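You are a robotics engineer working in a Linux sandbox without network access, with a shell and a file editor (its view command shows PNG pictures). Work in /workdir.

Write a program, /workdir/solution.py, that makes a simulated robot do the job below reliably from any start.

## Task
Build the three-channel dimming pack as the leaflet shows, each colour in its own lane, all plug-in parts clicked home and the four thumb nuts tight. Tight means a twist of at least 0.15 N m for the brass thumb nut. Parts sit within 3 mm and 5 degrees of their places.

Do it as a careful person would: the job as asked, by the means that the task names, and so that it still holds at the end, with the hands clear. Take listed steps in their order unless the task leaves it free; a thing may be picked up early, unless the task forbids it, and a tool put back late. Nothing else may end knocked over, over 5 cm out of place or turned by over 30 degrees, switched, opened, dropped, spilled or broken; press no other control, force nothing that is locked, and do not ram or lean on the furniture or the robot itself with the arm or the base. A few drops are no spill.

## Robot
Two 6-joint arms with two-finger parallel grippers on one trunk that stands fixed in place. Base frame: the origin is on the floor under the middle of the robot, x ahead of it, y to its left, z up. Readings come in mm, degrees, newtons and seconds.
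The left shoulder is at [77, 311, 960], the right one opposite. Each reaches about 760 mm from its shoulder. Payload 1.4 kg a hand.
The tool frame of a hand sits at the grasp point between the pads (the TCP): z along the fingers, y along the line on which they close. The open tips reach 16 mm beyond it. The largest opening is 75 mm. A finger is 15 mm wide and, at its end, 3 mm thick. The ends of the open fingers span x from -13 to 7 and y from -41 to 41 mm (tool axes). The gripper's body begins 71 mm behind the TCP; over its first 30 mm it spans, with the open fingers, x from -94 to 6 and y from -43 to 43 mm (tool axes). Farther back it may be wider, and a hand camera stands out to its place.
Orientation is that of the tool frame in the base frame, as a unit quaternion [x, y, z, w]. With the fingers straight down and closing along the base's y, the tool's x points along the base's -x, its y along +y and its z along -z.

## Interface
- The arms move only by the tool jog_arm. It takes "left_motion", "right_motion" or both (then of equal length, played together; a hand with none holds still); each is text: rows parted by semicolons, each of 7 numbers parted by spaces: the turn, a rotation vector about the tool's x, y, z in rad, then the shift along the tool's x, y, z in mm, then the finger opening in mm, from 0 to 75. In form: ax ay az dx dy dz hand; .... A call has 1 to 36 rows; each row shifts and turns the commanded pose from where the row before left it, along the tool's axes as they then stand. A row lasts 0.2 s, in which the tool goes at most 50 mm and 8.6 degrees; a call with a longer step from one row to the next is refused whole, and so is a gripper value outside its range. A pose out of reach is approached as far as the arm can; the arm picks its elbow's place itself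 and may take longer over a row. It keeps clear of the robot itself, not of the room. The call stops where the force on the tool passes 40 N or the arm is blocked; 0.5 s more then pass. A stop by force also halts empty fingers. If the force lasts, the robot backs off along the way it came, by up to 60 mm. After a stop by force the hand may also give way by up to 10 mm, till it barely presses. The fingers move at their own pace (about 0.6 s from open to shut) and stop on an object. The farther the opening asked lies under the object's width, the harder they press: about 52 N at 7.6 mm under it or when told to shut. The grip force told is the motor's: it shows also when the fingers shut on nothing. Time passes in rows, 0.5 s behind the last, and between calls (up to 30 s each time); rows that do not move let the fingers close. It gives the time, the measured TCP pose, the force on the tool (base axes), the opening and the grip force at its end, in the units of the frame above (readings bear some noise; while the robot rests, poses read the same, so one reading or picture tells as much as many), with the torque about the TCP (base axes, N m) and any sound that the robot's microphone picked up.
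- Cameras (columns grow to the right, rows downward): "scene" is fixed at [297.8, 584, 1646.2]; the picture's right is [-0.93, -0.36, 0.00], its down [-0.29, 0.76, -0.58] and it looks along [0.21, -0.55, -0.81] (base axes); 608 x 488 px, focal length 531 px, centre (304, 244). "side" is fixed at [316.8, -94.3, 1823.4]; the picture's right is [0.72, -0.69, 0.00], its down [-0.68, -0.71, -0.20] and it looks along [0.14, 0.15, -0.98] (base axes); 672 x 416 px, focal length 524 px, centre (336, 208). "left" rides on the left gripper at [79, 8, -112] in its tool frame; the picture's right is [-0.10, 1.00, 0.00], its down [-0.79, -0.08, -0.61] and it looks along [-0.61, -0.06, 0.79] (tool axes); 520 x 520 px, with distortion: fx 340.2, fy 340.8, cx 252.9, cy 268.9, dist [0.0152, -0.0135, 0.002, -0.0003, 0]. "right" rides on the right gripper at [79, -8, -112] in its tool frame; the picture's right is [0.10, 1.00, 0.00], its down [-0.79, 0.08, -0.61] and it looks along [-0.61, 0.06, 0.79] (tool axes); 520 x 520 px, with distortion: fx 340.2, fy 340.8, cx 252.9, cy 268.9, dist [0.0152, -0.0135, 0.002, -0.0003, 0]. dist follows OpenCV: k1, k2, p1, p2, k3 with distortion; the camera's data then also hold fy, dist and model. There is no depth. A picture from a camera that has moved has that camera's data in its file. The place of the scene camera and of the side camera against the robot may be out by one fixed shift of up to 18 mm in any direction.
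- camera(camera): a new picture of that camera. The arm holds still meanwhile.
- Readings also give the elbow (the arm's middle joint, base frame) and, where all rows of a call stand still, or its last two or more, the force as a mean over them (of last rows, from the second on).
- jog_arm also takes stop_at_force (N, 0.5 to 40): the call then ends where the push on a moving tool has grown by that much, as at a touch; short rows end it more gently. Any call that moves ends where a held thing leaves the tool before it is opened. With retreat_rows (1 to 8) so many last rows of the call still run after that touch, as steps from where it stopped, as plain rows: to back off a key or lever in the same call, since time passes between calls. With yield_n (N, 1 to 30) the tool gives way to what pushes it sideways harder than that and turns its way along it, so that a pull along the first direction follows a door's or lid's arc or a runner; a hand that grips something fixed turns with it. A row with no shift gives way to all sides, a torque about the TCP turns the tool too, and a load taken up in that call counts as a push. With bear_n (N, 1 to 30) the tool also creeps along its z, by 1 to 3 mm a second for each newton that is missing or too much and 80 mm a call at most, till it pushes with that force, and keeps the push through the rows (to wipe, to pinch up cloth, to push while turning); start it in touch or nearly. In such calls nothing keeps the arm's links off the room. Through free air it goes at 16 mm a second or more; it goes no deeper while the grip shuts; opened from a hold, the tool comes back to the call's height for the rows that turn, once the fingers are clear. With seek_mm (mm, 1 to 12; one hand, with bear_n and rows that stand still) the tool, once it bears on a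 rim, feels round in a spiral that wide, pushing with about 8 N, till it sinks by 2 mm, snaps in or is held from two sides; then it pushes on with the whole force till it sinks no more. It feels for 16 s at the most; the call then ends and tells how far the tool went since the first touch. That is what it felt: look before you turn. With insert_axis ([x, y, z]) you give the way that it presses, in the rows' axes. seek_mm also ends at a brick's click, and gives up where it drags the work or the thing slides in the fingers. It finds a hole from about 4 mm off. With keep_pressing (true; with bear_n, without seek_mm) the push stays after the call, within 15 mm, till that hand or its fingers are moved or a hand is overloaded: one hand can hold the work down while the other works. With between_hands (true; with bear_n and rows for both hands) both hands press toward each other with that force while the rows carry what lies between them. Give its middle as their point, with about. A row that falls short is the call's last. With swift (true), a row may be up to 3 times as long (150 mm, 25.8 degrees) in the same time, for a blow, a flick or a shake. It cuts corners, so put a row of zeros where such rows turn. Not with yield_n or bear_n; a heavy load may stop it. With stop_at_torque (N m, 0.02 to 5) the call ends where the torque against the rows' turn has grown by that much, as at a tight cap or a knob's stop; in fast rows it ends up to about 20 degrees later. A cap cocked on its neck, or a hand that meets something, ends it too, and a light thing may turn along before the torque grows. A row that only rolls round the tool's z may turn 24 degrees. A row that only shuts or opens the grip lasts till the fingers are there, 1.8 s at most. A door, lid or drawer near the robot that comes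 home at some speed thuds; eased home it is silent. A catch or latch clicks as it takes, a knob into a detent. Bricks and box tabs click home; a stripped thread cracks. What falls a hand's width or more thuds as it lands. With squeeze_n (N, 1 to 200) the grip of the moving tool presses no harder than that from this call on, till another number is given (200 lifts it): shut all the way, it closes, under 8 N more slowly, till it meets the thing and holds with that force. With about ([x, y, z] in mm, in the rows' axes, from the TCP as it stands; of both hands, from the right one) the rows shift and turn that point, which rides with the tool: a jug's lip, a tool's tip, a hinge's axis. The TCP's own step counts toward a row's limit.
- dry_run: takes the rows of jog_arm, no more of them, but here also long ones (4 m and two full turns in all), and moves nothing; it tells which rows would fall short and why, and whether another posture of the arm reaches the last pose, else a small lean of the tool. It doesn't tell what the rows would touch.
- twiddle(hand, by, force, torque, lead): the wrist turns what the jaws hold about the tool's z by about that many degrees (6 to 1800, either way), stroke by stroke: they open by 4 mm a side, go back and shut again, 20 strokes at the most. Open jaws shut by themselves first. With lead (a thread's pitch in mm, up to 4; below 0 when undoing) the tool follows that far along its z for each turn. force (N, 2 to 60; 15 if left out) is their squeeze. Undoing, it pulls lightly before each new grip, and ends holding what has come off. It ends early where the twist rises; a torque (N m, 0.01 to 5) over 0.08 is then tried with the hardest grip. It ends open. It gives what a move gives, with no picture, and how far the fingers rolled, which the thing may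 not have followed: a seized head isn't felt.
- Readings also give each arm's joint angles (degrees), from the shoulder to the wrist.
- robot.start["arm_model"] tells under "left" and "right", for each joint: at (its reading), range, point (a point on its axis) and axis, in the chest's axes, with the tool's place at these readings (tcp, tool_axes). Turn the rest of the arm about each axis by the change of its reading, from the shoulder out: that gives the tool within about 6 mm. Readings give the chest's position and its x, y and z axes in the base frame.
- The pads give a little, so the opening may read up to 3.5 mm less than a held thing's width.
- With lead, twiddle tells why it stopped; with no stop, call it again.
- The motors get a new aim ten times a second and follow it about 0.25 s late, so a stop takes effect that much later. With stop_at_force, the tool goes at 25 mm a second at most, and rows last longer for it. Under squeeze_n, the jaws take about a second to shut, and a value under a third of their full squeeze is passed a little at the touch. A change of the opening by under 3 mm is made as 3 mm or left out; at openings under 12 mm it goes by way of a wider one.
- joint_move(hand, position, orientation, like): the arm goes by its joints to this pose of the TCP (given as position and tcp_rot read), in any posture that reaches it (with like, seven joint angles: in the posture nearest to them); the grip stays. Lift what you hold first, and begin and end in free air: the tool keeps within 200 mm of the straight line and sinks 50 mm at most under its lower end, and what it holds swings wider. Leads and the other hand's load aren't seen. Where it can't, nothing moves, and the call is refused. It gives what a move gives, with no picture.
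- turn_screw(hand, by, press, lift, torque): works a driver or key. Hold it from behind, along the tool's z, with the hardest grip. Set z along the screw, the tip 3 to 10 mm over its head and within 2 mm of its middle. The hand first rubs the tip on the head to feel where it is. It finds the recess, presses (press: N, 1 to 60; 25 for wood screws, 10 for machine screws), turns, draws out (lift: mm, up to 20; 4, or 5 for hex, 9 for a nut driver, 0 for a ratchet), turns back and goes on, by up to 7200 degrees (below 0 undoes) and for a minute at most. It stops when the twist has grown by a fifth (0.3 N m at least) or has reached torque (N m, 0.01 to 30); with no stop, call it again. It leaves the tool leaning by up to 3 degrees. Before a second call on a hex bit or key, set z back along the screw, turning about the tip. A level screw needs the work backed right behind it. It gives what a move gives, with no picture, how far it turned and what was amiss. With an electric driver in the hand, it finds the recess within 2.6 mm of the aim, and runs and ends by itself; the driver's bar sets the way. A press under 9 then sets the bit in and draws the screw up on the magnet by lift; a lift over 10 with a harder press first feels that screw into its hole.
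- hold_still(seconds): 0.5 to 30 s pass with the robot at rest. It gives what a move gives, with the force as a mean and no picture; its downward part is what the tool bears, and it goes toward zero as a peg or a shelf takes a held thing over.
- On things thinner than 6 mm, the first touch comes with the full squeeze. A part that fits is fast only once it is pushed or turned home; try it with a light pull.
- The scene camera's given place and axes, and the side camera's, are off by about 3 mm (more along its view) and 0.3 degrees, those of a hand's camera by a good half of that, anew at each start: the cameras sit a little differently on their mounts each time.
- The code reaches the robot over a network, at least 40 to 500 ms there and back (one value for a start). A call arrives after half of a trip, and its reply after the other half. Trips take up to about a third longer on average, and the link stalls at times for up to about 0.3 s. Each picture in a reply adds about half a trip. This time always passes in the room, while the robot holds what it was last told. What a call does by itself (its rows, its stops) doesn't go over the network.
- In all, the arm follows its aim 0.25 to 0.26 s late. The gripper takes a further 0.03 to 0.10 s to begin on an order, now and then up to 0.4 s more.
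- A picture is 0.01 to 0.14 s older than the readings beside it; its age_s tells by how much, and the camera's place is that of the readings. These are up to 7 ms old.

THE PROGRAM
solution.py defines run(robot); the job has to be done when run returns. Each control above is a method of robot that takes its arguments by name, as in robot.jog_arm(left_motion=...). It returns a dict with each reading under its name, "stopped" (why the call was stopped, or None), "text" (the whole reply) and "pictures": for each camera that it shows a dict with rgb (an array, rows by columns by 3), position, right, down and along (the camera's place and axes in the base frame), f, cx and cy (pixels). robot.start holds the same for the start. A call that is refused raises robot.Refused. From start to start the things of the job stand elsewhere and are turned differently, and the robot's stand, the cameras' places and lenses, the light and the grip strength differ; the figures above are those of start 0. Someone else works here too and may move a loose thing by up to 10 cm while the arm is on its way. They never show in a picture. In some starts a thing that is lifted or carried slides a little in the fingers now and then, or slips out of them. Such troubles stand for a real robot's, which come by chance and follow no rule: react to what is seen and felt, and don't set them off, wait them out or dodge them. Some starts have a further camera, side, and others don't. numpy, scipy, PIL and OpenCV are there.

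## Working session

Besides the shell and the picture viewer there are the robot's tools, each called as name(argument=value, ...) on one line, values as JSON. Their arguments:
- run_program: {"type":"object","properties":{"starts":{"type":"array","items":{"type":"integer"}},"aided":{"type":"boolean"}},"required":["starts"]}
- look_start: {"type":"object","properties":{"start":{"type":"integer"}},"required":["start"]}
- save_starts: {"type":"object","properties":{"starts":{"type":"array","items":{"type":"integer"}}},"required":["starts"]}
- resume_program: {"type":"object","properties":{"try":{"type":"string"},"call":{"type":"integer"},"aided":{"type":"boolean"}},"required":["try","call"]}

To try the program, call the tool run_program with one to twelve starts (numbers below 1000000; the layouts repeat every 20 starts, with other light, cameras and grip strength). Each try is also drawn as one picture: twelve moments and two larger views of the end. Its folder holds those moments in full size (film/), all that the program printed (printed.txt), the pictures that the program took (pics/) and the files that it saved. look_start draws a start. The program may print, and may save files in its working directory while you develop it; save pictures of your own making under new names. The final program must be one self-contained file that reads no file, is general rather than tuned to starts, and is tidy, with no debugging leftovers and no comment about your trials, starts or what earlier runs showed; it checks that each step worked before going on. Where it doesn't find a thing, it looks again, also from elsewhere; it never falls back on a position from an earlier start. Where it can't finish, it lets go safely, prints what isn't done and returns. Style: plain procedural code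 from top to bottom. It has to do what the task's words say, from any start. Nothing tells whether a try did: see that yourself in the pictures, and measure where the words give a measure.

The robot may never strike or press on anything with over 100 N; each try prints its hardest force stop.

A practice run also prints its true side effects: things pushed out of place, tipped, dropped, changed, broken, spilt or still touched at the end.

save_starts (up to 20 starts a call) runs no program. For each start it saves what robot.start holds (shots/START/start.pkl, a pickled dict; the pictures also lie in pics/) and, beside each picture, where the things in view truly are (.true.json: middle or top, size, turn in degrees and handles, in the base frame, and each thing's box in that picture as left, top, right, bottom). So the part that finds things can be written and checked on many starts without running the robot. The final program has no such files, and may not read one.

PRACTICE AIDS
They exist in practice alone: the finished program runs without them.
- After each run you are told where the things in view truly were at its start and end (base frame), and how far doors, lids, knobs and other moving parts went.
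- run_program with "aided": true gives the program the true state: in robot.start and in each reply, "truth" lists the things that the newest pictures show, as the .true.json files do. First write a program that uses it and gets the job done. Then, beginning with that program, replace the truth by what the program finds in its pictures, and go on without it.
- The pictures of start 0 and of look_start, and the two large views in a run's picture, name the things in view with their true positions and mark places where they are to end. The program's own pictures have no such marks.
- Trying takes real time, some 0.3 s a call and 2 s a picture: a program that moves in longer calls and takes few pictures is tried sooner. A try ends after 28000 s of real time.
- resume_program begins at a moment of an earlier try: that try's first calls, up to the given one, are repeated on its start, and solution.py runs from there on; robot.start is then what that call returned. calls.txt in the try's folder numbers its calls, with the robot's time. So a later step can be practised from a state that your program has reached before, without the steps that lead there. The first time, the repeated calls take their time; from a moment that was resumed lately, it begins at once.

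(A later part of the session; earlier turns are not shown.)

View /workdir/tmp/ends_052_0.png

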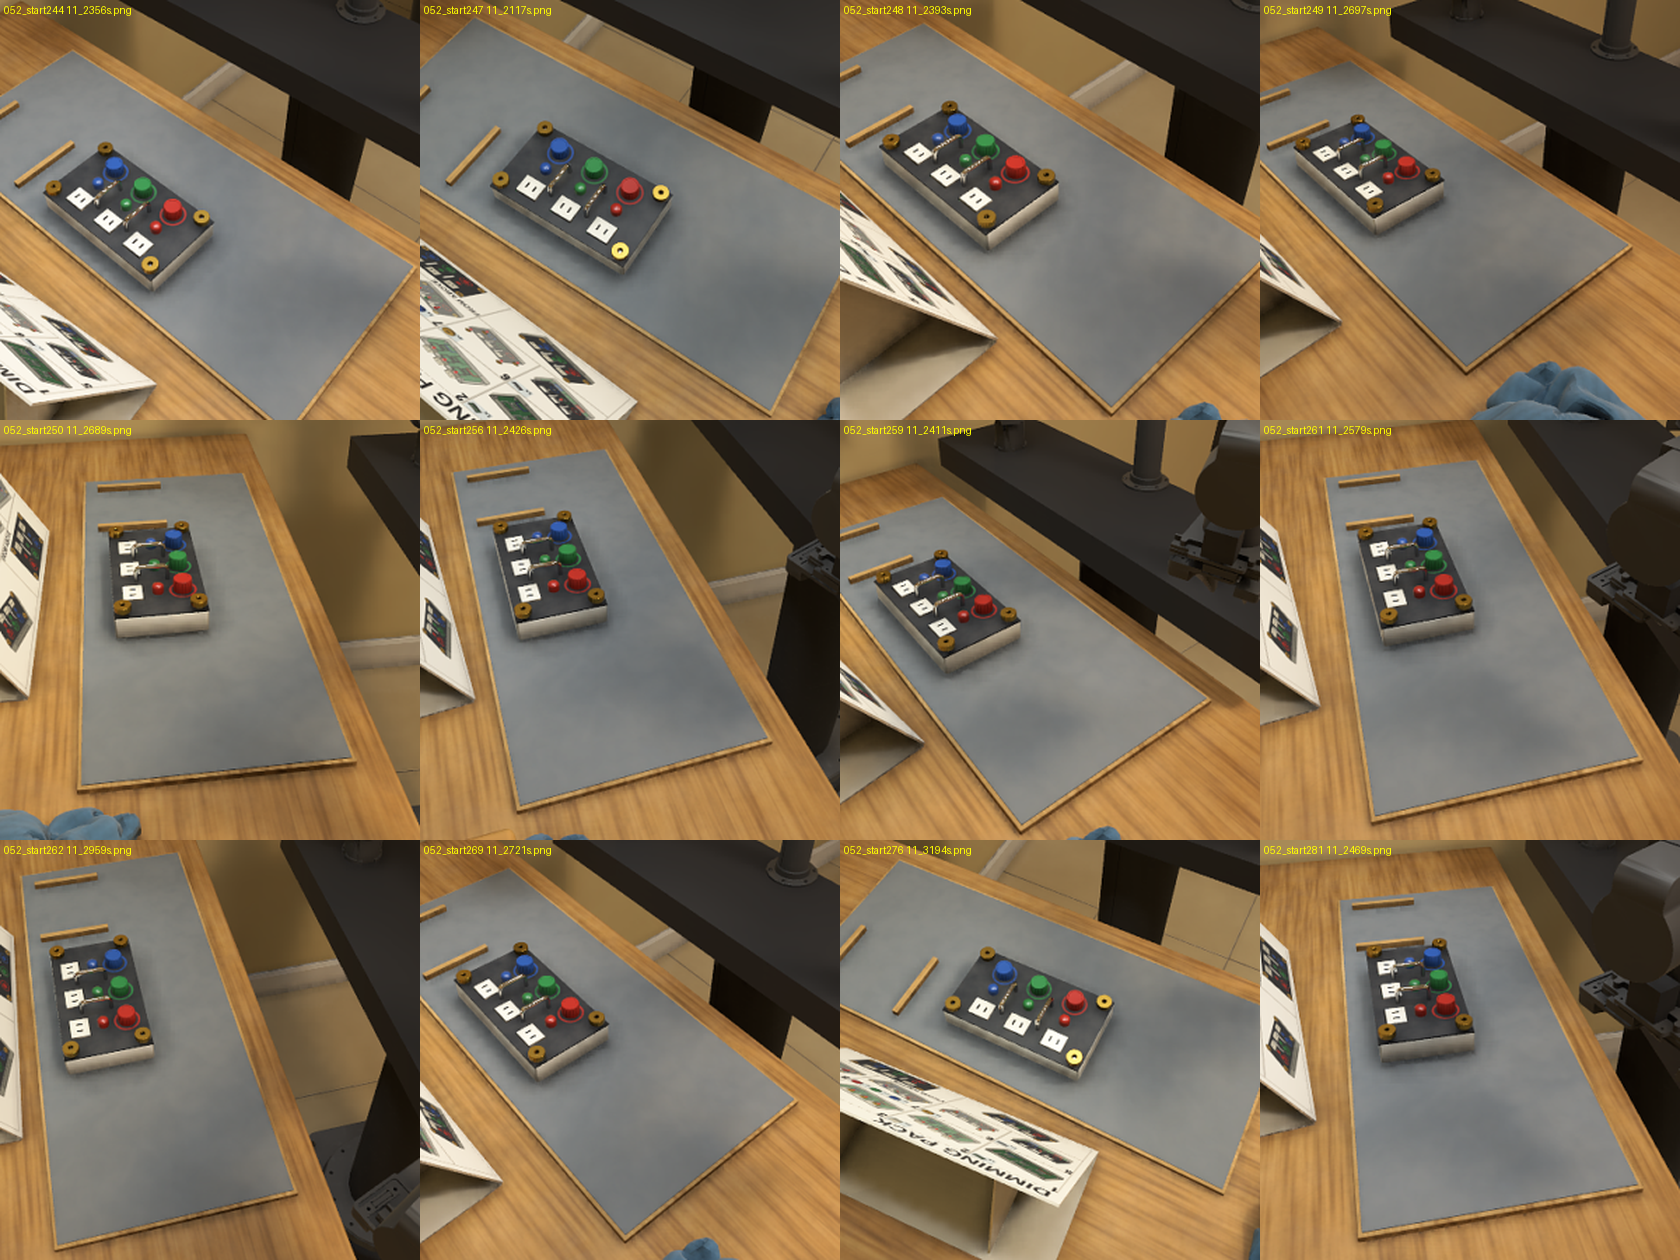

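View /workdir/tmp/ends_052_1.png

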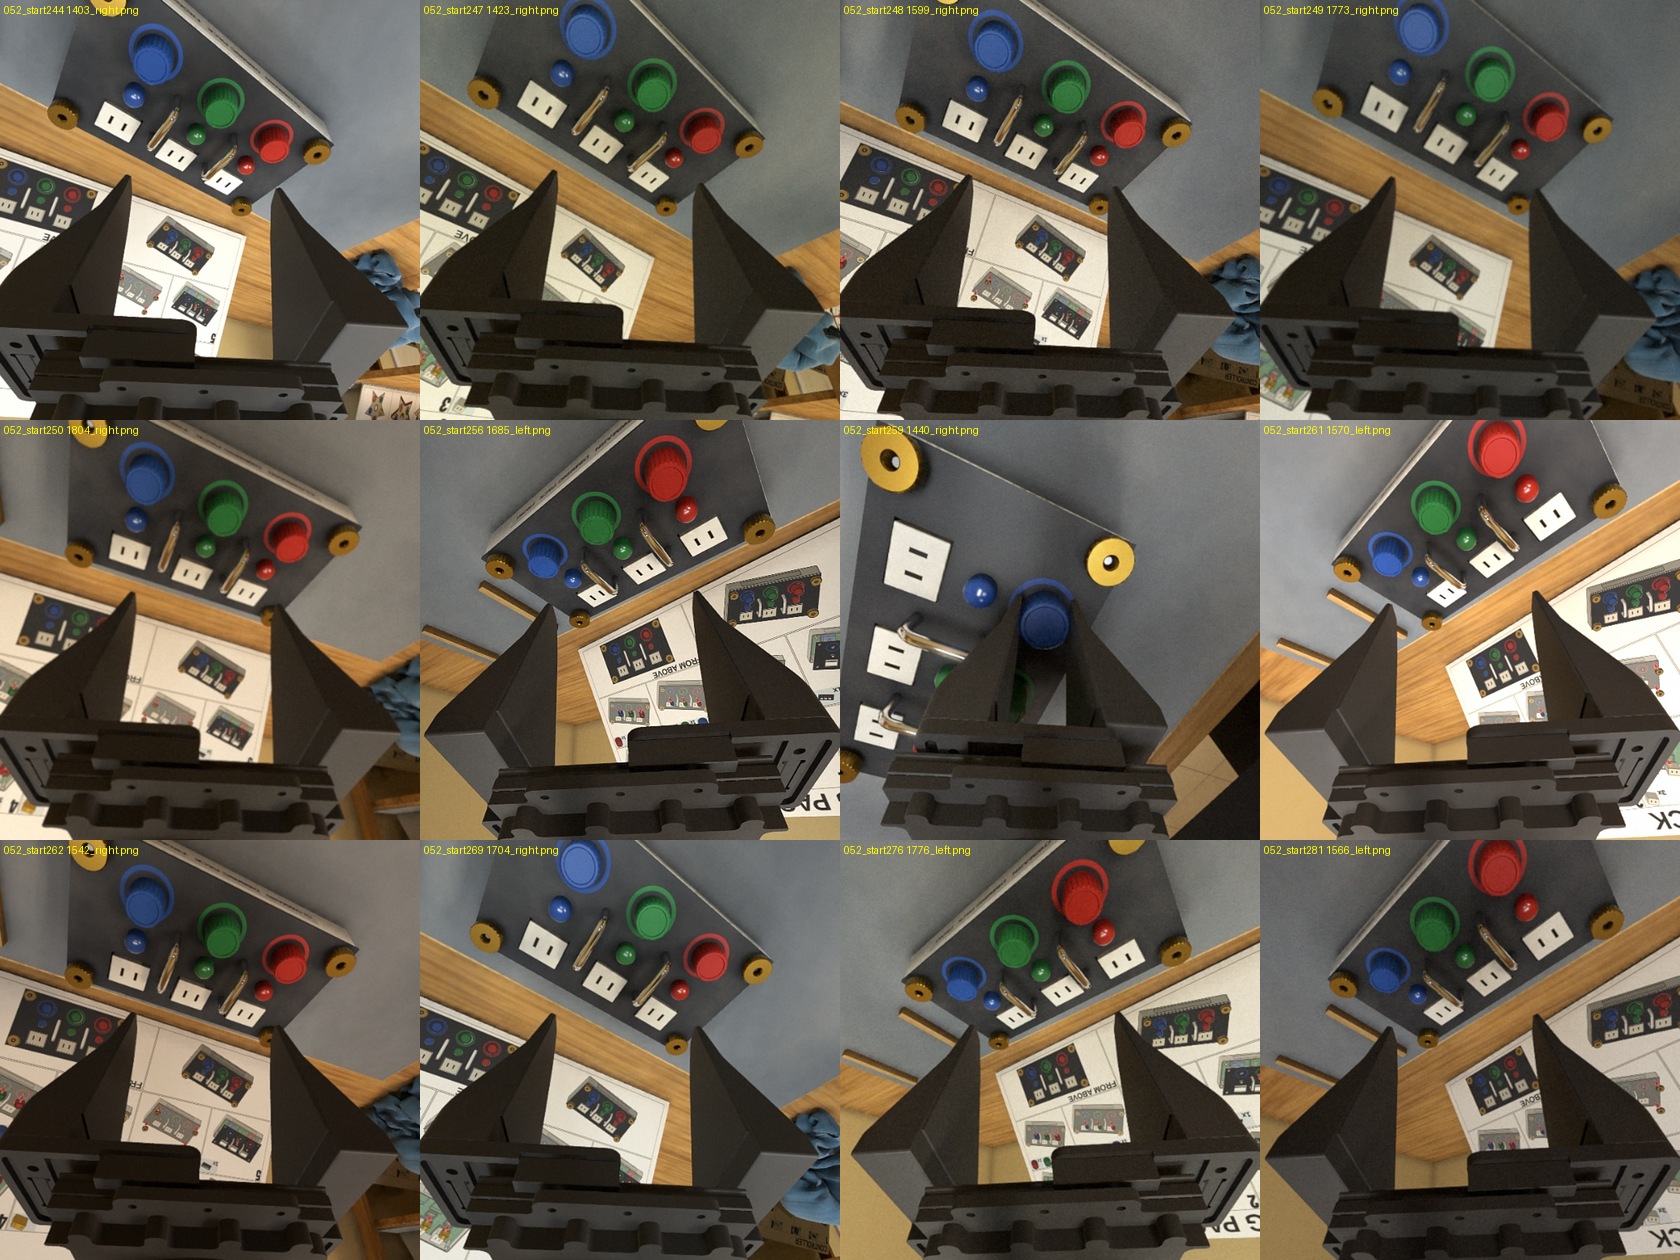

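```bash
cd /workdir; head -c 1500 runs/052_start261/calls.txt; echo; for s in 249 269 250; do echo == $s; grep -n "left the tool" runs/052_start$s/calls.txt | cut -c1-300; done; grep -c click runs/052_start*/calls.txt; cat runs/052_start276/printed.txt
```

```text
1 0.9 s joint_move
2 3.2 s jog_arm
3 4.1 s joint_move
4 6.7 s jog_arm
5 7.0 s camera
6 8.3 s jog_arm
7 9.2 s joint_move
8 12.2 s jog_arm
9 12.5 s camera
10 14.4 s jog_arm
11 14.7 s camera
12 17.3 s jog_arm
13 17.6 s camera
14 20.7 s jog_arm
15 20.9 s camera
16 24.6 s jog_arm
17 24.8 s camera
18 27.0 s jog_arm
19 27.2 s camera
20 29.5 s jog_arm
21 29.7 s camera
22 33.4 s jog_arm
23 33.7 s camera
24 37.0 s jog_arm
25 37.2 s camera
26 39.8 s jog_arm
27 40.0 s camera
28 41.8 s jog_arm
29 42.0 s camera
30 45.8 s jog_arm
31 47.0 s jog_arm
32 48.0 s joint_move
33 51.0 s jog_arm
34 51.2 s camera
35 53.2 s jog_arm
36 53.4 s camera
37 56.0 s jog_arm
38 56.2 s camera
39 59.7 s jog_arm
40 59.9 s camera
41 63.7 s jog_arm
42 64.0 s camera
43 66.4 s jog_arm
44 66.6 s camera
45 68.8 s jog_arm
46 69.1 s camera
47 73.0 s jog_arm
48 73.3 s camera
49 76.8 s jog_arm
50 77.0 s camera
51 79.9 s jog_arm
52 80.1 s camera
53 84.2 s jog_arm
54 84.5 s camera
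55 86.0 s jog_arm
56 87.0 s joint_move
57 90.3 s jog_arm
58 90.5 s camera
59 94.3 s jog_arm
60 94.5 s camera
61 96.8 s jog_arm
62 97.1 s camera
63 99.2 s jog_arm
64 99.5 s camera
65 101.8 s jog_arm
66 102.0 s camera
67 105.5 s jog_arm
68 105.8 s camera
69 108.4 s jog_arm
70 108.6 s camera
71 111.0 s jog_arm
72 111.2 s camera
73 113.8 s jog_arm
74 115.0 s jog_arm
75 116.0 s joint_move
76 119.9 s jog_arm
77 120.2 s camera
78 123.7 s jog_arm
79 123.9 s camera
80 126.1 s jog_arm
81 126.3 s camera
82 128.5 s jog_arm
83 128.7 s camera
84 132.2 s jog_arm
8
== 249
== 269
== 250
runs/052_start244/calls.txt:0
runs/052_start247/calls.txt:0
runs/052_start248/calls.txt:0
runs/052_start249/calls.txt:0
runs/052_start250/calls.txt:0
runs/052_start256/calls.txt:0
runs/052_start259/calls.txt:0
runs/052_start261/calls.txt:0
runs/052_start262/calls.txt:0
runs/052_start269/calls.txt:0
runs/052_start276/calls.txt:0
runs/052_start281/calls.txt:0
Setback: the outlet is no longer there
Setback: the left arm fell short of its goal
Setback: the left arm fell short of its goal
Setback: the left arm fell short of its goal
The pack is built.
```

View /workdir/runs/052_start261/film.png

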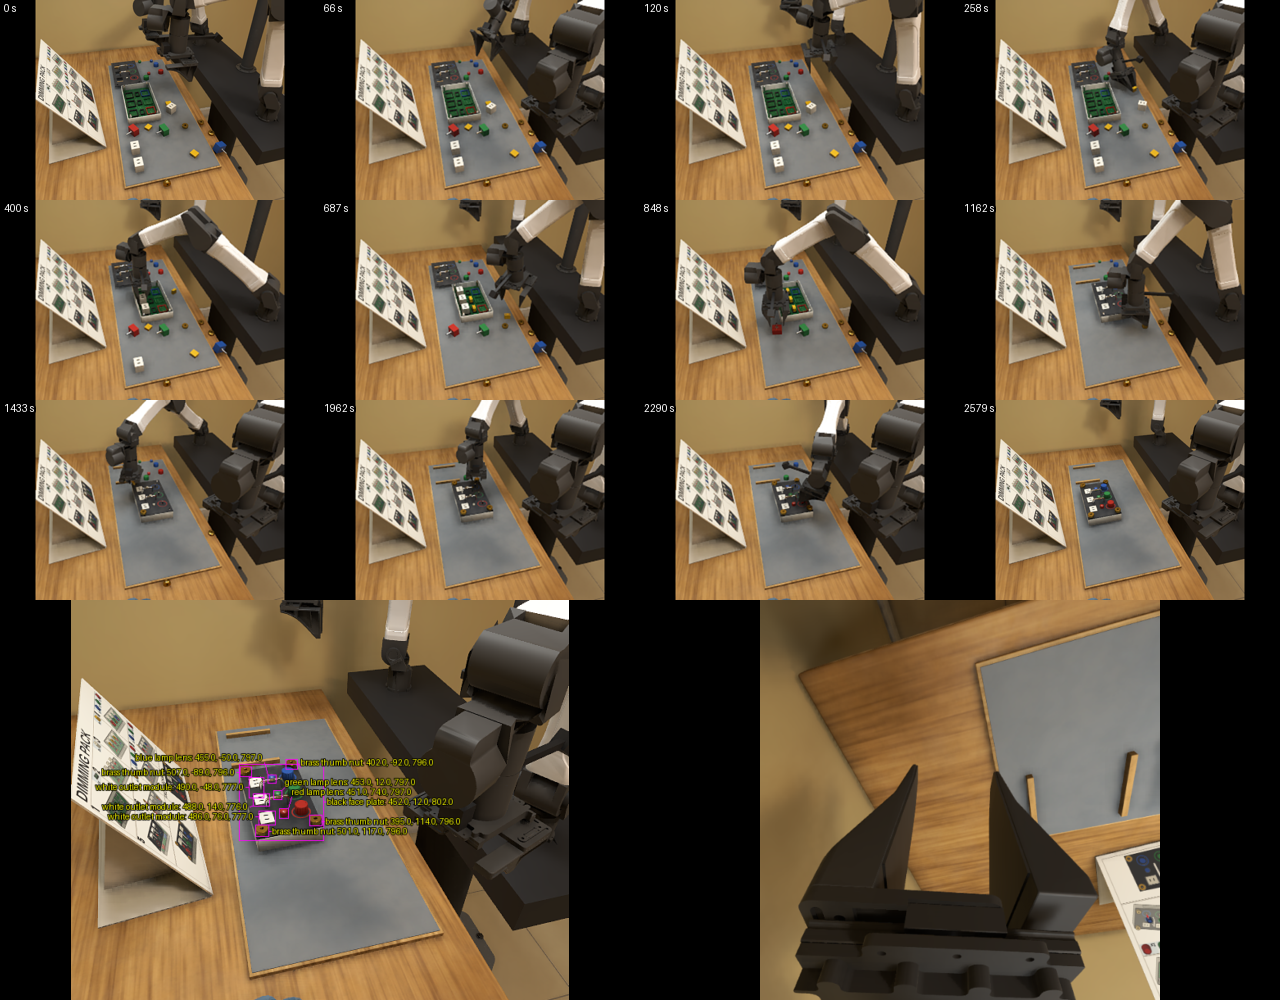

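```bash
cd /workdir; cat > dev/at.py <<'EOF'
import sys,glob,os
from PIL import Image, ImageDraw
run,t0,t1,n=sys.argv[1],float(sys.argv[2]),float(sys.argv[3]),int(sys.argv[4])
d=f'/workdir/runs/{run}'
cams=[(int(l.split()[0]),float(l.split()[1])) for l in open(d+'/calls.txt') if l.split()[3]=='camera']
fs=sorted([f for f in glob.glob(d+'/pics/*.png') if not os.path.basename(f).startswith('000')],key=lambda f:int(os.path.basename(f).split('_')[0]))
print(len(cams),len(fs))
sel=[(c,f) for c,f in zip(cams,fs) if t0<=c[1]<=t1]
step=max(1,-(-len(sel)//n)); sel=sel[::step]
W=400
out=Image.new('RGB',(4*W,((len(sel)+3)//4)*W))
for i,(c,f) in enumerate(sel):
    im=Image.open(f).convert('RGB').resize((W,W)); ImageDraw.Draw(im).text((4,4),f'{c} {os.path.basename(f)}',fill=(255,255,0)); out.paste(im,((i%4)*W,(i//4)*W))
out.save('/workdir/tmp/a.png')
EOF
python3 dev/at.py 052_start261 1020 1170 12
```

```text
359 359
```

View /workdir/tmp/a.png

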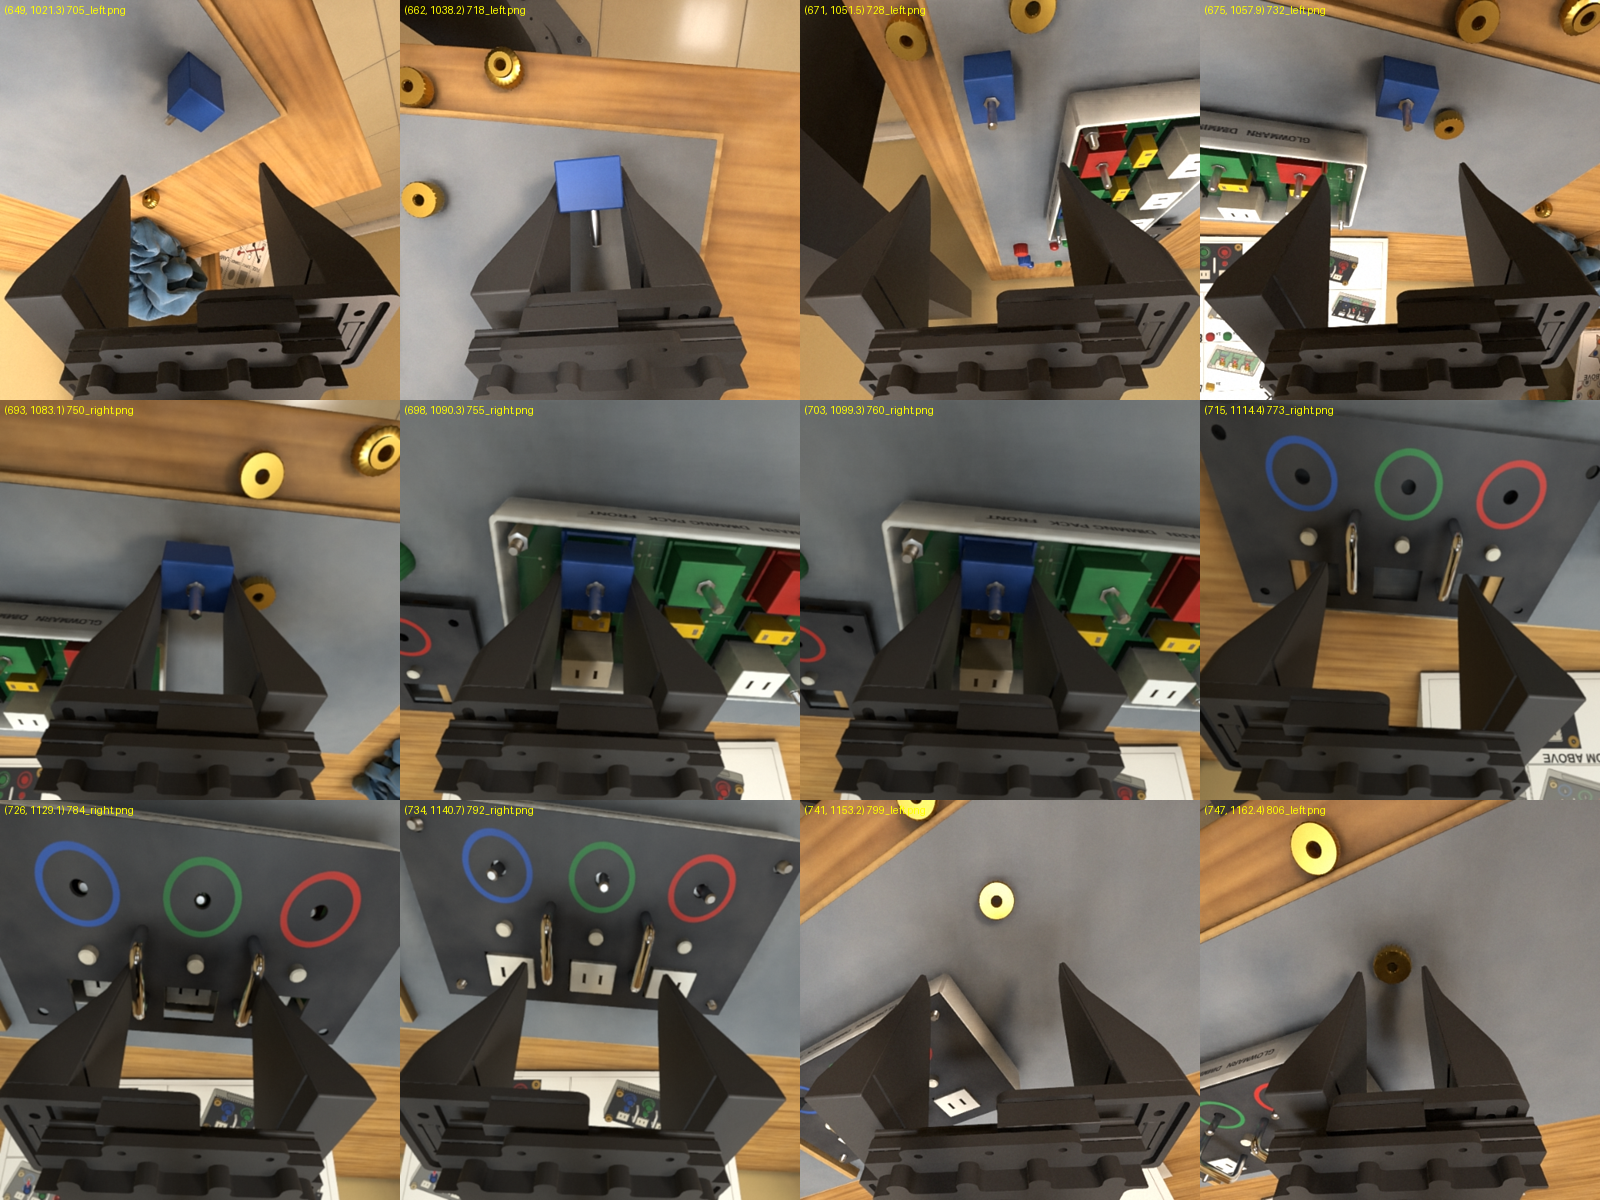

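```bash
cd /workdir; cat src/30_*.py | head -330; ls src; ls runs/052_start276/film
```

```text
# ---------------------------------------------------------------------------------------------------- moving

def reading(hand, name):
    return state['reply'][f'{hand}_{name}']


def read_pose(hand):
    return frame(reading(hand, 'position'), Rotation.from_quat(reading(hand, 'tcp_rot')).as_matrix())


def read_joints(hand):
    """The joints as read, but for the first: it bears no weight, so its link trails the motor by the backlash."""
    return np.r_[state[hand]['swing'], arm_joints(hand, read_pose(hand))[1:]]


def take_reply(reply):
    state['reply'] = reply
    state['sounds'] += reply['text'].partition('heard:')[2]
    for hand in HANDS:
        motor = arm_joints(hand, read_pose(hand))[0]
        state[hand]['swing'] = np.clip(state[hand].get('swing', motor), motor - BACKLASH, motor + BACKLASH)


def tool_pose(hand):
    return true_pose(hand, read_joints(hand))


def play(hand, aims, gaps=None, **options):
    """Commands one joint aim a row. Tells whether the rows ran through."""
    arm = state[hand]
    gaps = [arm['gap']] * len(aims) if gaps is None else gaps
    poses = arm_pose(hand, np.vstack([arm['aim'], np.clip(aims, JOINT_LOW, JOINT_HIGH)]))
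    steps = inverse(poses[:-1]) @ poses[1:]
    rows = [' '.join(f'{value:.5f}' for value in (*rotation_vector(step[:3, :3]), *step[:3, 3], gap))
            for step, gap in zip(steps, gaps)]
    for first in range(0, len(rows), 36):
        take_reply(state['robot'].jog_arm(**{hand + '_motion': '; '.join(rows[first:first + 36])}, **options))
        if state['reply']['stopped']:
            arm.update(aim=np.clip(read_joints(hand), JOINT_LOW, JOINT_HIGH), gap=gaps[first], anchored=False)
            return False
        arm['anchored'] &= 'out of reach' not in state['reply']['text']
    arm.update(aim=arm_joints(hand, poses[-1]), gap=gaps[-1])
    return True


def paced(hand, corners, pace=1.):
    """Rows through joint aims, eased in and out, at a share of the top speed."""
    corners = np.clip(corners, JOINT_LOW, JOINT_HIGH)
    fine = np.vstack([np.linspace(a, b, 12, endpoint=False) for a, b in zip(corners, corners[1:])] + [corners[-1]])
    poses = arm_pose(hand, fine)
    steps = step_between(poses[:-1], poses[1:])
    effort = np.maximum(np.linalg.norm(steps[:, :3], axis=1) / 46, np.linalg.norm(steps[:, 3:], axis=1) / (8 * DEG))
    clock = np.r_[0, np.cumsum(effort / pace + 1e-9)]
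    speeds = np.ones(math.ceil(clock[-1] + 1))
    speeds[[0, -1]] = .5
    marks = np.cumsum(speeds) / speeds.sum() * clock[-1]
    return np.column_stack([np.interp(marks, clock, column) for column in fine.T])


def straight(hand, start, end):
    """Joint readings along a straight line of the tool."""
    step = step_between(start, end)
    count = math.ceil(max(np.linalg.norm(step[:3]) / 12, np.linalg.norm(step[3:]) / (4 * DEG), 1))
    return readings_for(hand, nudged(start, np.linspace(0, 1, count + 1)[1:, None] * step))


def follow(hand, corners, pace=1., gap=None, learn=.4):
    """Takes the arm through joint readings, aiming past them by its friction and by the droop that it has learned."""
    arm = state[hand]
    corners = np.vstack([read_joints(hand), corners])
    drag, aims = arm['aim'] - corners[0] - arm['droop'], [arm['aim']]
    for before, after in zip(corners, corners[1:]):
        share = np.minimum(np.abs(after - before) / (.15 * DEG), 1)
        drag = (1 - share) * np.clip(drag, -FRICTION, FRICTION) + share * FRICTION * np.sign(after - before)
        aims.append(after + arm['droop'] + drag)
    rows = paced(hand, aims, pace)
    if not play(hand, rows, None if gap is None else [gap] * len(rows)):
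        raise Trouble(f'the {hand} arm was stopped: {state["reply"]["stopped"]}')
    miss = corners[-1] - read_joints(hand)
    if np.abs(miss).max() > 8 * DEG:
        arm.update(aim=np.clip(read_joints(hand), JOINT_LOW, JOINT_HIGH), anchored=False)
        raise Trouble(f'the {hand} arm fell short of its goal')
    arm['droop'] = np.clip(arm['droop'] + learn * np.clip(miss, -DEG, DEG), -2 * DEG, 2 * DEG)


def anchor(hand):
    """Makes the commanded pose known, in free air."""
    #D log('    anchor',hand,state[hand]['droop']/DEG)
    joints = np.clip(read_joints(hand), JOINT_LOW + DEG, JOINT_HIGH - DEG)
    pose = arm_pose(hand, joints)
    side = 1 if hand == 'left' else -1
    like = np.insert(joints / DEG * [-side, 1, 1, 1, side, side] + [0, 0, 90, 90, 90, 0], 2, 0)
    take_reply(state['robot'].joint_move(hand=hand, position=pose[:3, 3].tolist(), like=like.tolist(),
                                         orientation=Rotation.from_matrix(pose[:3, :3]).as_quat().tolist()))
    state[hand].update(aim=joints, droop=np.zeros(6), anchored=True)


def set_gap(hand, gap, **options):
    """Moves the fingers and gives the opening that they reach."""
    play(hand, [state[hand]['aim']], [float(np.clip(gap, 0, 75))], **options)
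    return reading(hand, 'finger_gap')


10_head.py
20_arm.py
30_motion.py
40_shapes.py
45_models.py
50_vision.py
55_room.py
60_calib.py
65_find.py
68_stock.py
70_grasp.py
75_handle.py
80_plug.py
84_plate.py
86_nuts.py
88_case.py
90_job.py
00_0s.png
01_71s.png
02_151s.png
03_313s.png
04_604s.png
05_833s.png
06_1028s.png
07_1410s.png
08_1926s.png
09_2375s.png
10_2775s.png
11_3194s.png
```

View /workdir/runs/052_start276/film.png

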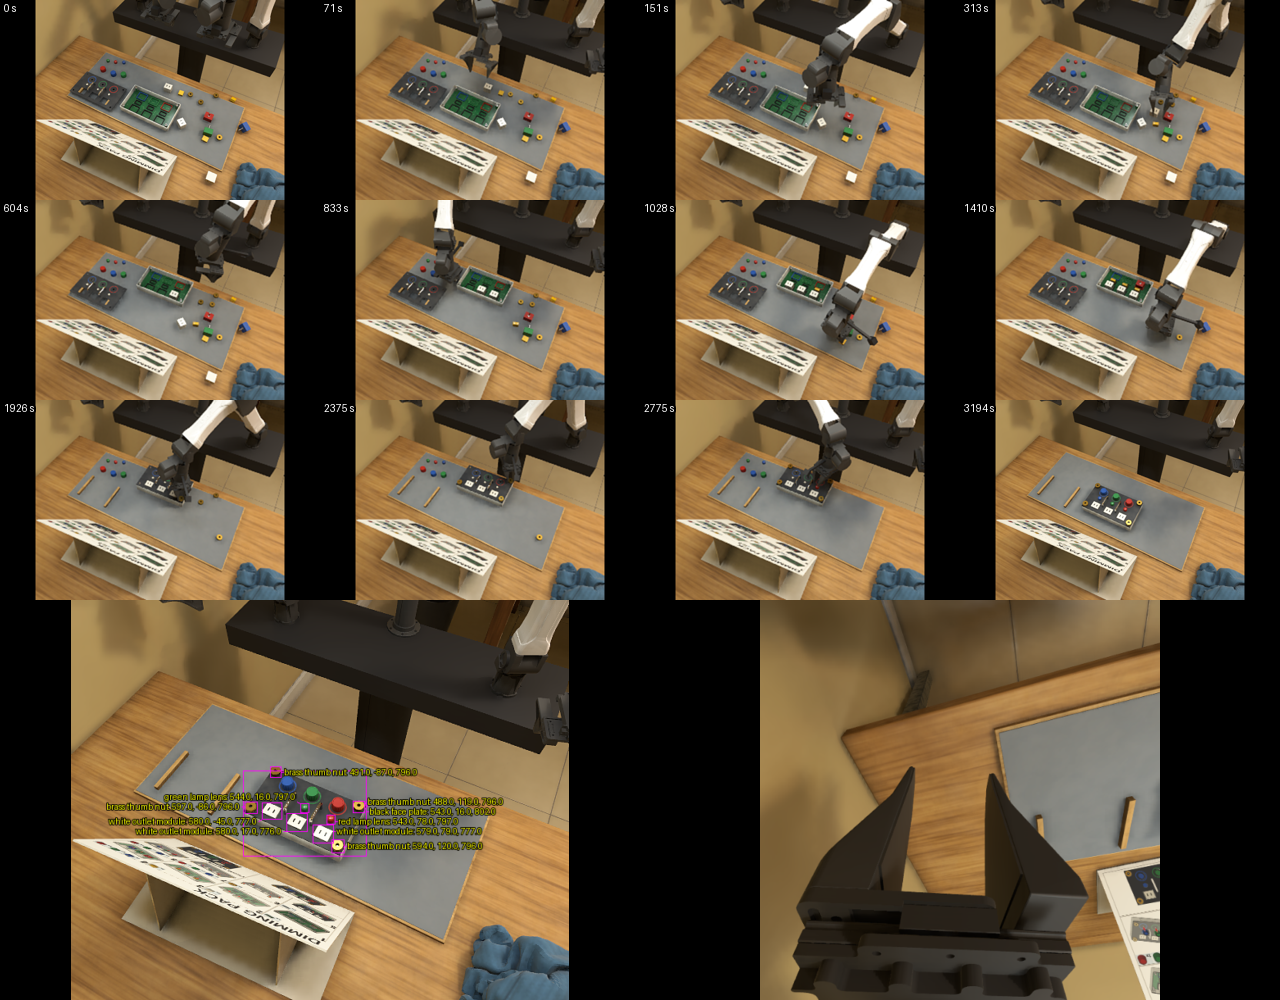

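```bash
cd /workdir; for s in 276 249 269 250; do echo == $s; grep joint_move runs/052_start$s/calls.txt | awk '{printf "%s@%s ", $1, $2}'; echo; done; sed -n 1,200p src/35*.py 2>/dev/null; wc -l src/*; cat src/55_room.py
```

```text
== 276
1@1.0 3@4.6 7@10.6 32@56.5 56@90.7 75@123.7 103@183.6 111@199.1 132@229.5 140@244.3 157@268.2 165@282.6 184@313.4 188@319.4 211@354.5 215@360.3 224@375.9 243@408.2 271@457.0 279@471.7 304@512.6 312@526.2 320@536.6 324@543.5 333@558.8 352@590.6 380@639.3 388@653.7 416@701.7 424@717.0 444@746.9 452@761.0 478@803.0 488@822.4 522@881.0 530@895.0 555@937.5 571@972.3 591@1003.1 599@1019.3 616@1050.7 624@1066.1 643@1098.6 651@1112.4 683@1168.2 691@1182.0 718@1225.2 726@1238.5 754@1285.3 762@1299.8 784@1336.2 792@1349.8 812@1380.9 820@1396.5 848@1444.8 856@1459.2 867@1477.7 871@1483.3 876@1493.2 884@1505.8 903@1540.9 931@1590.8 939@1606.0 956@1633.2 964@1648.8 982@1677.1 990@1690.4 1021@1747.0 1025@1753.6 1051@1802.6 1059@1817.2 1138@2012.4 1146@2026.8 1168@2062.0 1176@2075.9 1207@2131.6 1260@2291.9 1268@2306.8 1345@2498.4 1353@2511.6 1430@2709.5 1438@2724.1 1469@2777.4 1477@2796.3 1511@2853.8 1519@2869.2 1550@2921.7 1558@2935.8 1587@2991.9 1595@3009.9 1626@3064.5 1634@3079.7 1667@3134.3 1671@3140.8 1694@3180.5 1696@3183.1 
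== 249
1@0.8 2@1.6 6@5.4 31@42.3 55@72.5 74@99.0 102@154.3 111@169.6 132@195.9 136@201.3 151@219.9 156@227.1 165@241.6 193@286.1 202@300.4 233@345.0 241@357.8 257@377.1 265@386.9 289@417.2 298@429.8 328@469.9 331@474.5 339@487.5 355@508.2 363@518.4 386@546.3 395@561.4 421@602.5 429@615.4 447@642.9 455@656.1 475@681.4 484@696.6 511@738.9 527@773.1 541@793.0 550@805.5 583@854.5 591@866.3 611@894.1 620@909.9 645@944.2 654@959.5 678@992.6 687@1007.5 706@1034.0 715@1050.3 740@1087.8 748@1099.8 765@1120.4 769@1125.4 777@1134.6 796@1161.8 824@1200.4 832@1212.8 849@1233.5 857@1244.3 873@1265.4 882@1277.9 910@1317.3 914@1320.7 941@1361.1 949@1373.9 1028@1543.7 1036@1556.3 1058@1582.8 1066@1592.9 1089@1619.9 1098@1635.0 1179@1812.2 1187@1824.5 1259@1988.5 1267@1999.8 1283@2021.2 1292@2035.8 1306@2054.0 1308@2055.9 1312@2060.5 1331@2087.1 1359@2126.1 1368@2141.3 1447@2314.3 1455@2328.1 1489@2377.9 1497@2391.4 1529@2434.8 1537@2447.0 1568@2489.0 1576@2501.6 1604@2545.5 1612@2560.7 1641@2605.6 1649@2620.3 1674@2660.9 1678@2665.8 1697@2688.5 
== 269
1@0.8 2@1.7 6@6.0 31@45.2 55@77.2 74@105.2 102@163.4 111@179.6 135@210.0 139@215.7 154@235.7 159@243.3 168@258.2 196@303.2 205@318.5 234@363.7 242@377.2 264@404.9 272@415.5 291@442.1 300@455.6 328@502.7 336@516.5 358@544.9 366@555.7 385@580.8 394@596.5 426@649.3 434@663.3 460@701.2 468@715.0 488@741.5 497@757.2 525@802.6 541@837.9 565@869.8 574@883.1 603@929.7 611@942.4 626@965.4 635@981.7 650@1001.3 665@1018.5 670@1025.5 679@1040.7 703@1076.4 712@1091.8 737@1128.3 746@1143.8 760@1166.0 769@1183.0 804@1233.4 812@1246.3 833@1274.5 842@1286.9 864@1316.9 872@1329.2 899@1365.0 903@1370.7 928@1411.3 936@1424.8 963@1467.3 1026@1622.7 1034@1635.6 1052@1659.3 1060@1670.0 1079@1694.0 1088@1709.9 1173@1899.9 1181@1912.7 1253@2081.8 1261@2093.6 1284@2124.1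 1293@2139.3 1372@2319.1 1380@2333.5 1412@2378.1 1420@2392.6 1452@2440.6 1460@2453.4 1492@2496.3 1500@2509.6 1529@2557.1 1537@2571.9 1564@2615.8 1572@2631.2 1607@2685.2 1611@2690.5 1628@2712.2 
== 250
1@0.8 2@1.6 6@5.2 31@33.7 55@68.8 74@93.2 103@145.3 111@155.3 130@181.9 159@222.2 167@232.7 183@251.2 194@270.7 222@302.2 226@306.9 247@332.6 252@339.6 261@353.7 291@395.0 299@406.3 319@427.7 328@440.5 366@497.6 374@508.5 393@529.1 402@541.3 433@583.5 450@618.5 469@642.8 477@653.9 507@696.9 515@709.3 534@731.5 542@744.5 558@763.5 567@778.5 595@818.2 603@831.7 627@858.9 635@868.3 652@888.9 661@903.9 693@946.8 701@958.0 722@981.3 731@996.3 748@1017.3 760@1034.3 765@1041.6 774@1055.6 804@1095.1 812@1106.9 828@1124.1 836@1136.1 850@1157.6 859@1172.6 890@1214.6 898@1225.8 914@1244.7 923@1256.9 950@1292.0 954@1295.1 984@1355.4 993@1369.5 1096@1555.6 1101@1563.3 1110@1578.3 1187@1748.7 1196@1763.6 1283@1943.5 1292@1958.3 1375@2133.3 1384@2147.3 1415@2193.2 1476@2338.4 1486@2354.6 1516@2396.4 1524@2409.5 1560@2459.9 1568@2472.6 1594@2507.4 1602@2519.6 1630@2554.5 1638@2566.4 1670@2606.2 1678@2618.2 1702@2651.7 1706@2655.2 1728@2681.1 
   101 src/10_head.py
   113 src/20_arm.py
   103 src/30_motion.py
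    63 src/40_shapes.py
    88 src/45_models.py
   137 src/50_vision.py
   161 src/55_room.py
   159 src/60_calib.py
   259 src/65_find.py
   158 src/68_stock.py
   235 src/70_grasp.py
   199 src/75_handle.py
   138 src/80_plug.py
    61 src/84_plate.py
   141 src/86_nuts.py
   141 src/88_case.py
   134 src/90_job.py
  2391 total
# ---------------------------------------------------------------------------------------------------- finding a way

MAP_CORNER, MAP_SIZE = np.array([0., -900.]), (1000, 1700)
HEADROOM = 62.
ELSEWHERE = np.array([(0, 0), (0, 0), (20, 12), (-20, 12), (25, -8), (-25, -8), (0, 20)]) * DEG
BAR = make_shape([block(260, 860, 815, 862, 30)], spacing=999)
TABLE = block(700, 1200, -99, -TABLE_DROP, 100)
MAT = block(310, 758, -TABLE_DROP, -MAT_DROP, -45.5, -8)
SURROUNDINGS = [block(900, 200, -99, 900, 0, -690), block(300, 300, -99, 40, 210, 585),
                *(block(100, 480, -99, 60 * k - 20, 145 + 20 * k, -10) for k in range(1, 7))]


def hand_points(gap):
    """Points on the outside of the gripper, its camera and the wrist, in the tool frame."""
    lengths = np.r_[0, np.cumsum(np.linalg.norm(np.diff(FINGER[:, :2], axis=0), axis=1))]
    back = np.column_stack([np.interp(np.arange(0, lengths[-1] - 15, 6), lengths, column) for column in FINGER.T])
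    front = [(z, FINGER_EDGE, np.interp(-z, -FINGER[:, 0], FINGER[:, 2])) for z in np.arange(FINGER[0, 0], -70, -7)]
    fingers = [[x, side * (gap / 2 + y), z] for z, x, thick in [*back, *front] for side in (-1, 1) for y in (0, thick)]
    body = [[x, y, z] for x in (-98, 10) for y in np.linspace(-48, 48, 7) for z in (-68, -100)]
    camera = [[x, y, z] for x, z in ((90, -100), (104, -118), (109, -128), (70, -114), (50, -116), (28, -116))
              for y in (-27, -9, 9, 27)]
    return np.vstack([fingers, body, camera, circle(45, -170, -44, count=6), circle(45, -250, -44, count=6)])


def height_map(things, swell=2):
    """The top of everything over each mm of the floor plan, for (solids, pose) pairs on the station."""
    tops = np.full(MAP_SIZE, 600, np.float32)
    placed = [carry(pose, points) for solids, pose in things for points in solids]
    for points in sorted(placed, key=lambda points: points[:, 2].max()):
        outline = cv2.convexHull(np.round((points[:, :2] - MAP_CORNER)[:, ::-1] * 8).astype(np.int32))
        cv2.fillConvexPoly(tops, outline, float(points[:, 2].max()), shift=3)
    return cv2.dilate(tops, cv2.getStructuringElement(cv2.MORPH_ELLIPSE, (2 * swell + 1,) * 2))


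def clearance(tops, poses, points):
    """How high the points of each pose stay over the map."""
    placed = carry(poses, points)
    cells = np.clip(np.rint(placed[..., :2] - MAP_CORNER).astype(int), 0, np.array(MAP_SIZE) - 1)
    return (placed[..., 2] - tops[cells[..., 0], cells[..., 1]]).min(-1)


def fixtures():
    """Table, mat, wall, cloth, leaflet, the rack that the plate comes on, the robot's bar, and the case."""
    if 'case' not in state:
        return [([TABLE], frame([500, 0, BOARD_Z]))]
    return [([TABLE, MAT, *SURROUNDINGS, *state['rack']], state['station']), (BAR['solids'], np.eye(4)),
            ([block(132, 232, -9, 0), *CASE['solids']], state['case'])]


def obstacles(without=()):
    return fixtures() + [(part['shape']['solids'], part['pose']) for part in state['parts']
                         if not any(part is other for other in without)]


def moving_points(hand):
    """The gripper with what it holds."""
    points, held = hand_points(state[hand]['gap']), state[hand].get('held')
    return np.vstack([points, carry(held['grip'], held['shape']['corners'])]) if held else points


def overhead(pose, points):
    """The pose, lifted where needed so that the points pass over everything on the mat."""
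    return raised(pose, max(0., BOARD_Z + HEADROOM - carry(pose, points)[:, 2].min()))


def travel(hand, goal, gap=None):
    """Takes the tool straight up, across and straight down to the goal."""
    if not state[hand]['anchored']:
        rise(hand)
    start, points = tool_pose(hand), moving_points(hand)
    tops = height_map(obstacles(), 8)
    for extra in (0, 25, 50, 90, 140):
        lift, drop = raised(overhead(start, points), extra), raised(overhead(goal, points), extra)
        across = np.linspace(readings_for(hand, lift), readings_for(hand, drop), 24)
        if min(clearance(tops, true_pose(hand, across[2:-2]), points).min(), body_room(hand, across[2:-2]).min()) > 8:
            break
    follow(hand, np.vstack([straight(hand, start, lift), across, straight(hand, drop, goal)]), gap=gap)


def rise(hand):
    """Lifts the tool clear of the work, and makes its commanded pose known if a stop has lost it."""
    start = tool_pose(hand)
    follow(hand, straight(hand, start, overhead(raised(start, 10.), moving_points(hand))), .5)
    if not state[hand]['anchored']:
        anchor(hand)


def nudge(hand, step):
    """Shifts the commanded pose by a small step, if the joints have room, taking up the first one's backlash."""
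    arm = state[hand]
    aim = arm_joints(hand, nudged(arm_pose(hand, arm['aim']), step))
    if (aim < JOINT_LOW).any() or (aim > JOINT_HIGH).any():
        return
    swing = aim[0] - arm['aim'][0]
    slack = arm['swing'] - arm_joints(hand, read_pose(hand))[0] + BACKLASH * np.sign(swing)
    aim[0] += slack * min(1, abs(swing) / (.04 * DEG)) ** 2
    if not play(hand, paced(hand, [arm['aim'], aim], .5)):
        raise Trouble(f'the {hand} arm was stopped: {state["reply"]["stopped"]}')


def settle(hand, goal, within):
    """Creeps up on a goal close by, without leaning on whatever may be in the way. It keeps on while too low."""
    spent = np.zeros(3)
    for count in range(8):
        error = step_between(tool_pose(hand), goal)
        askew = count < 4 and np.linalg.norm(error[3:]) > .6 * DEG
        shift = np.clip(spent + .9 * error[:3], -4, (4, 4, 14)) - spent
        if np.linalg.norm(shift) < .9 * within and not askew or count >= 4 and error[2] < 2:
            break
        nudge(hand, np.r_[shift, .8 * askew * error[3:]])
        spent += shift


def park(hand):
    side = 1 if hand == 'left' else -1
    pose = frame(SHOULDER[hand] + [205, side * 115, 25], tool_turn(side * 20 * DEG, 0))
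    if apart(tool_pose(hand), pose) > 40:
        travel(hand, pose)


def take_turn(hand):
    """Clears the other arm away so that this one can work, from a commanded pose that is made known anew."""
    park(HANDS[1 - HANDS.index(hand)])
    state[hand]['anchored'] = False


def bearing(hand, point):
    return math.atan2(point[1] - SHOULDER[hand][1], point[0] - SHOULDER[hand][0])


def viewpoint(hand, target, heading, slant, distance):
    """The reachable tool pose nearest to the wish that shows the target in the picture's free upper half."""
    turns, slants, ranges = (grid.ravel() for grid in np.meshgrid(
        np.arange(-180, 180, 10) * DEG, np.arange(-10, 71, 5) * DEG, distance * np.array([1, 1.15, 1.35, 1.6])))
    mount = camera_mount(hand)
    ray = mount[:3, :3] @ unit(np.array([0, -.4235, 1]))
    poses = frame(target, tool_turn(heading + turns, slants - math.atan2(-ray[0], ray[2])))
    poses = poses @ frame(-mount[:3, 3] - ranges[:, None] * ray)
    cost = np.abs(turns) * (.3 + math.sin(abs(slant))) + np.abs(slants - slant) + np.log(ranges / distance)
    order = np.argsort(cost)
    eyes = (poses[order] @ mount)[:, :3, 3]
    order = order[~blocks_sight(BAR, raised(np.eye(4), 30), np.array(target, float), eyes, 15)]
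    order = order[joint_slack(hand, poses[order]) > 5][:200]
    order = order[clearance(height_map(obstacles(), 10), poses[order], moving_points(hand)) > 20]
    order = order[carry(poses[order], moving_points(hand))[..., 2].min(-1) > BOARD_Z + 45]
    return poses[order[0]] if len(order) else None


def look_at(hand, target, heading, slant, distance):
    """A view of the target with the fingers wide open, or None if the arm can't get one.

    When setbacks repeat, heading and slant are varied so that the view is a new one.
    """
    turn, lean = ELSEWHERE[state['setbacks'] % len(ELSEWHERE)]
    pose = viewpoint(hand, target, heading + turn, slant + lean, distance)
    if pose is None:
        return None
    travel(hand, pose, 75.)
    return look(hand)
```

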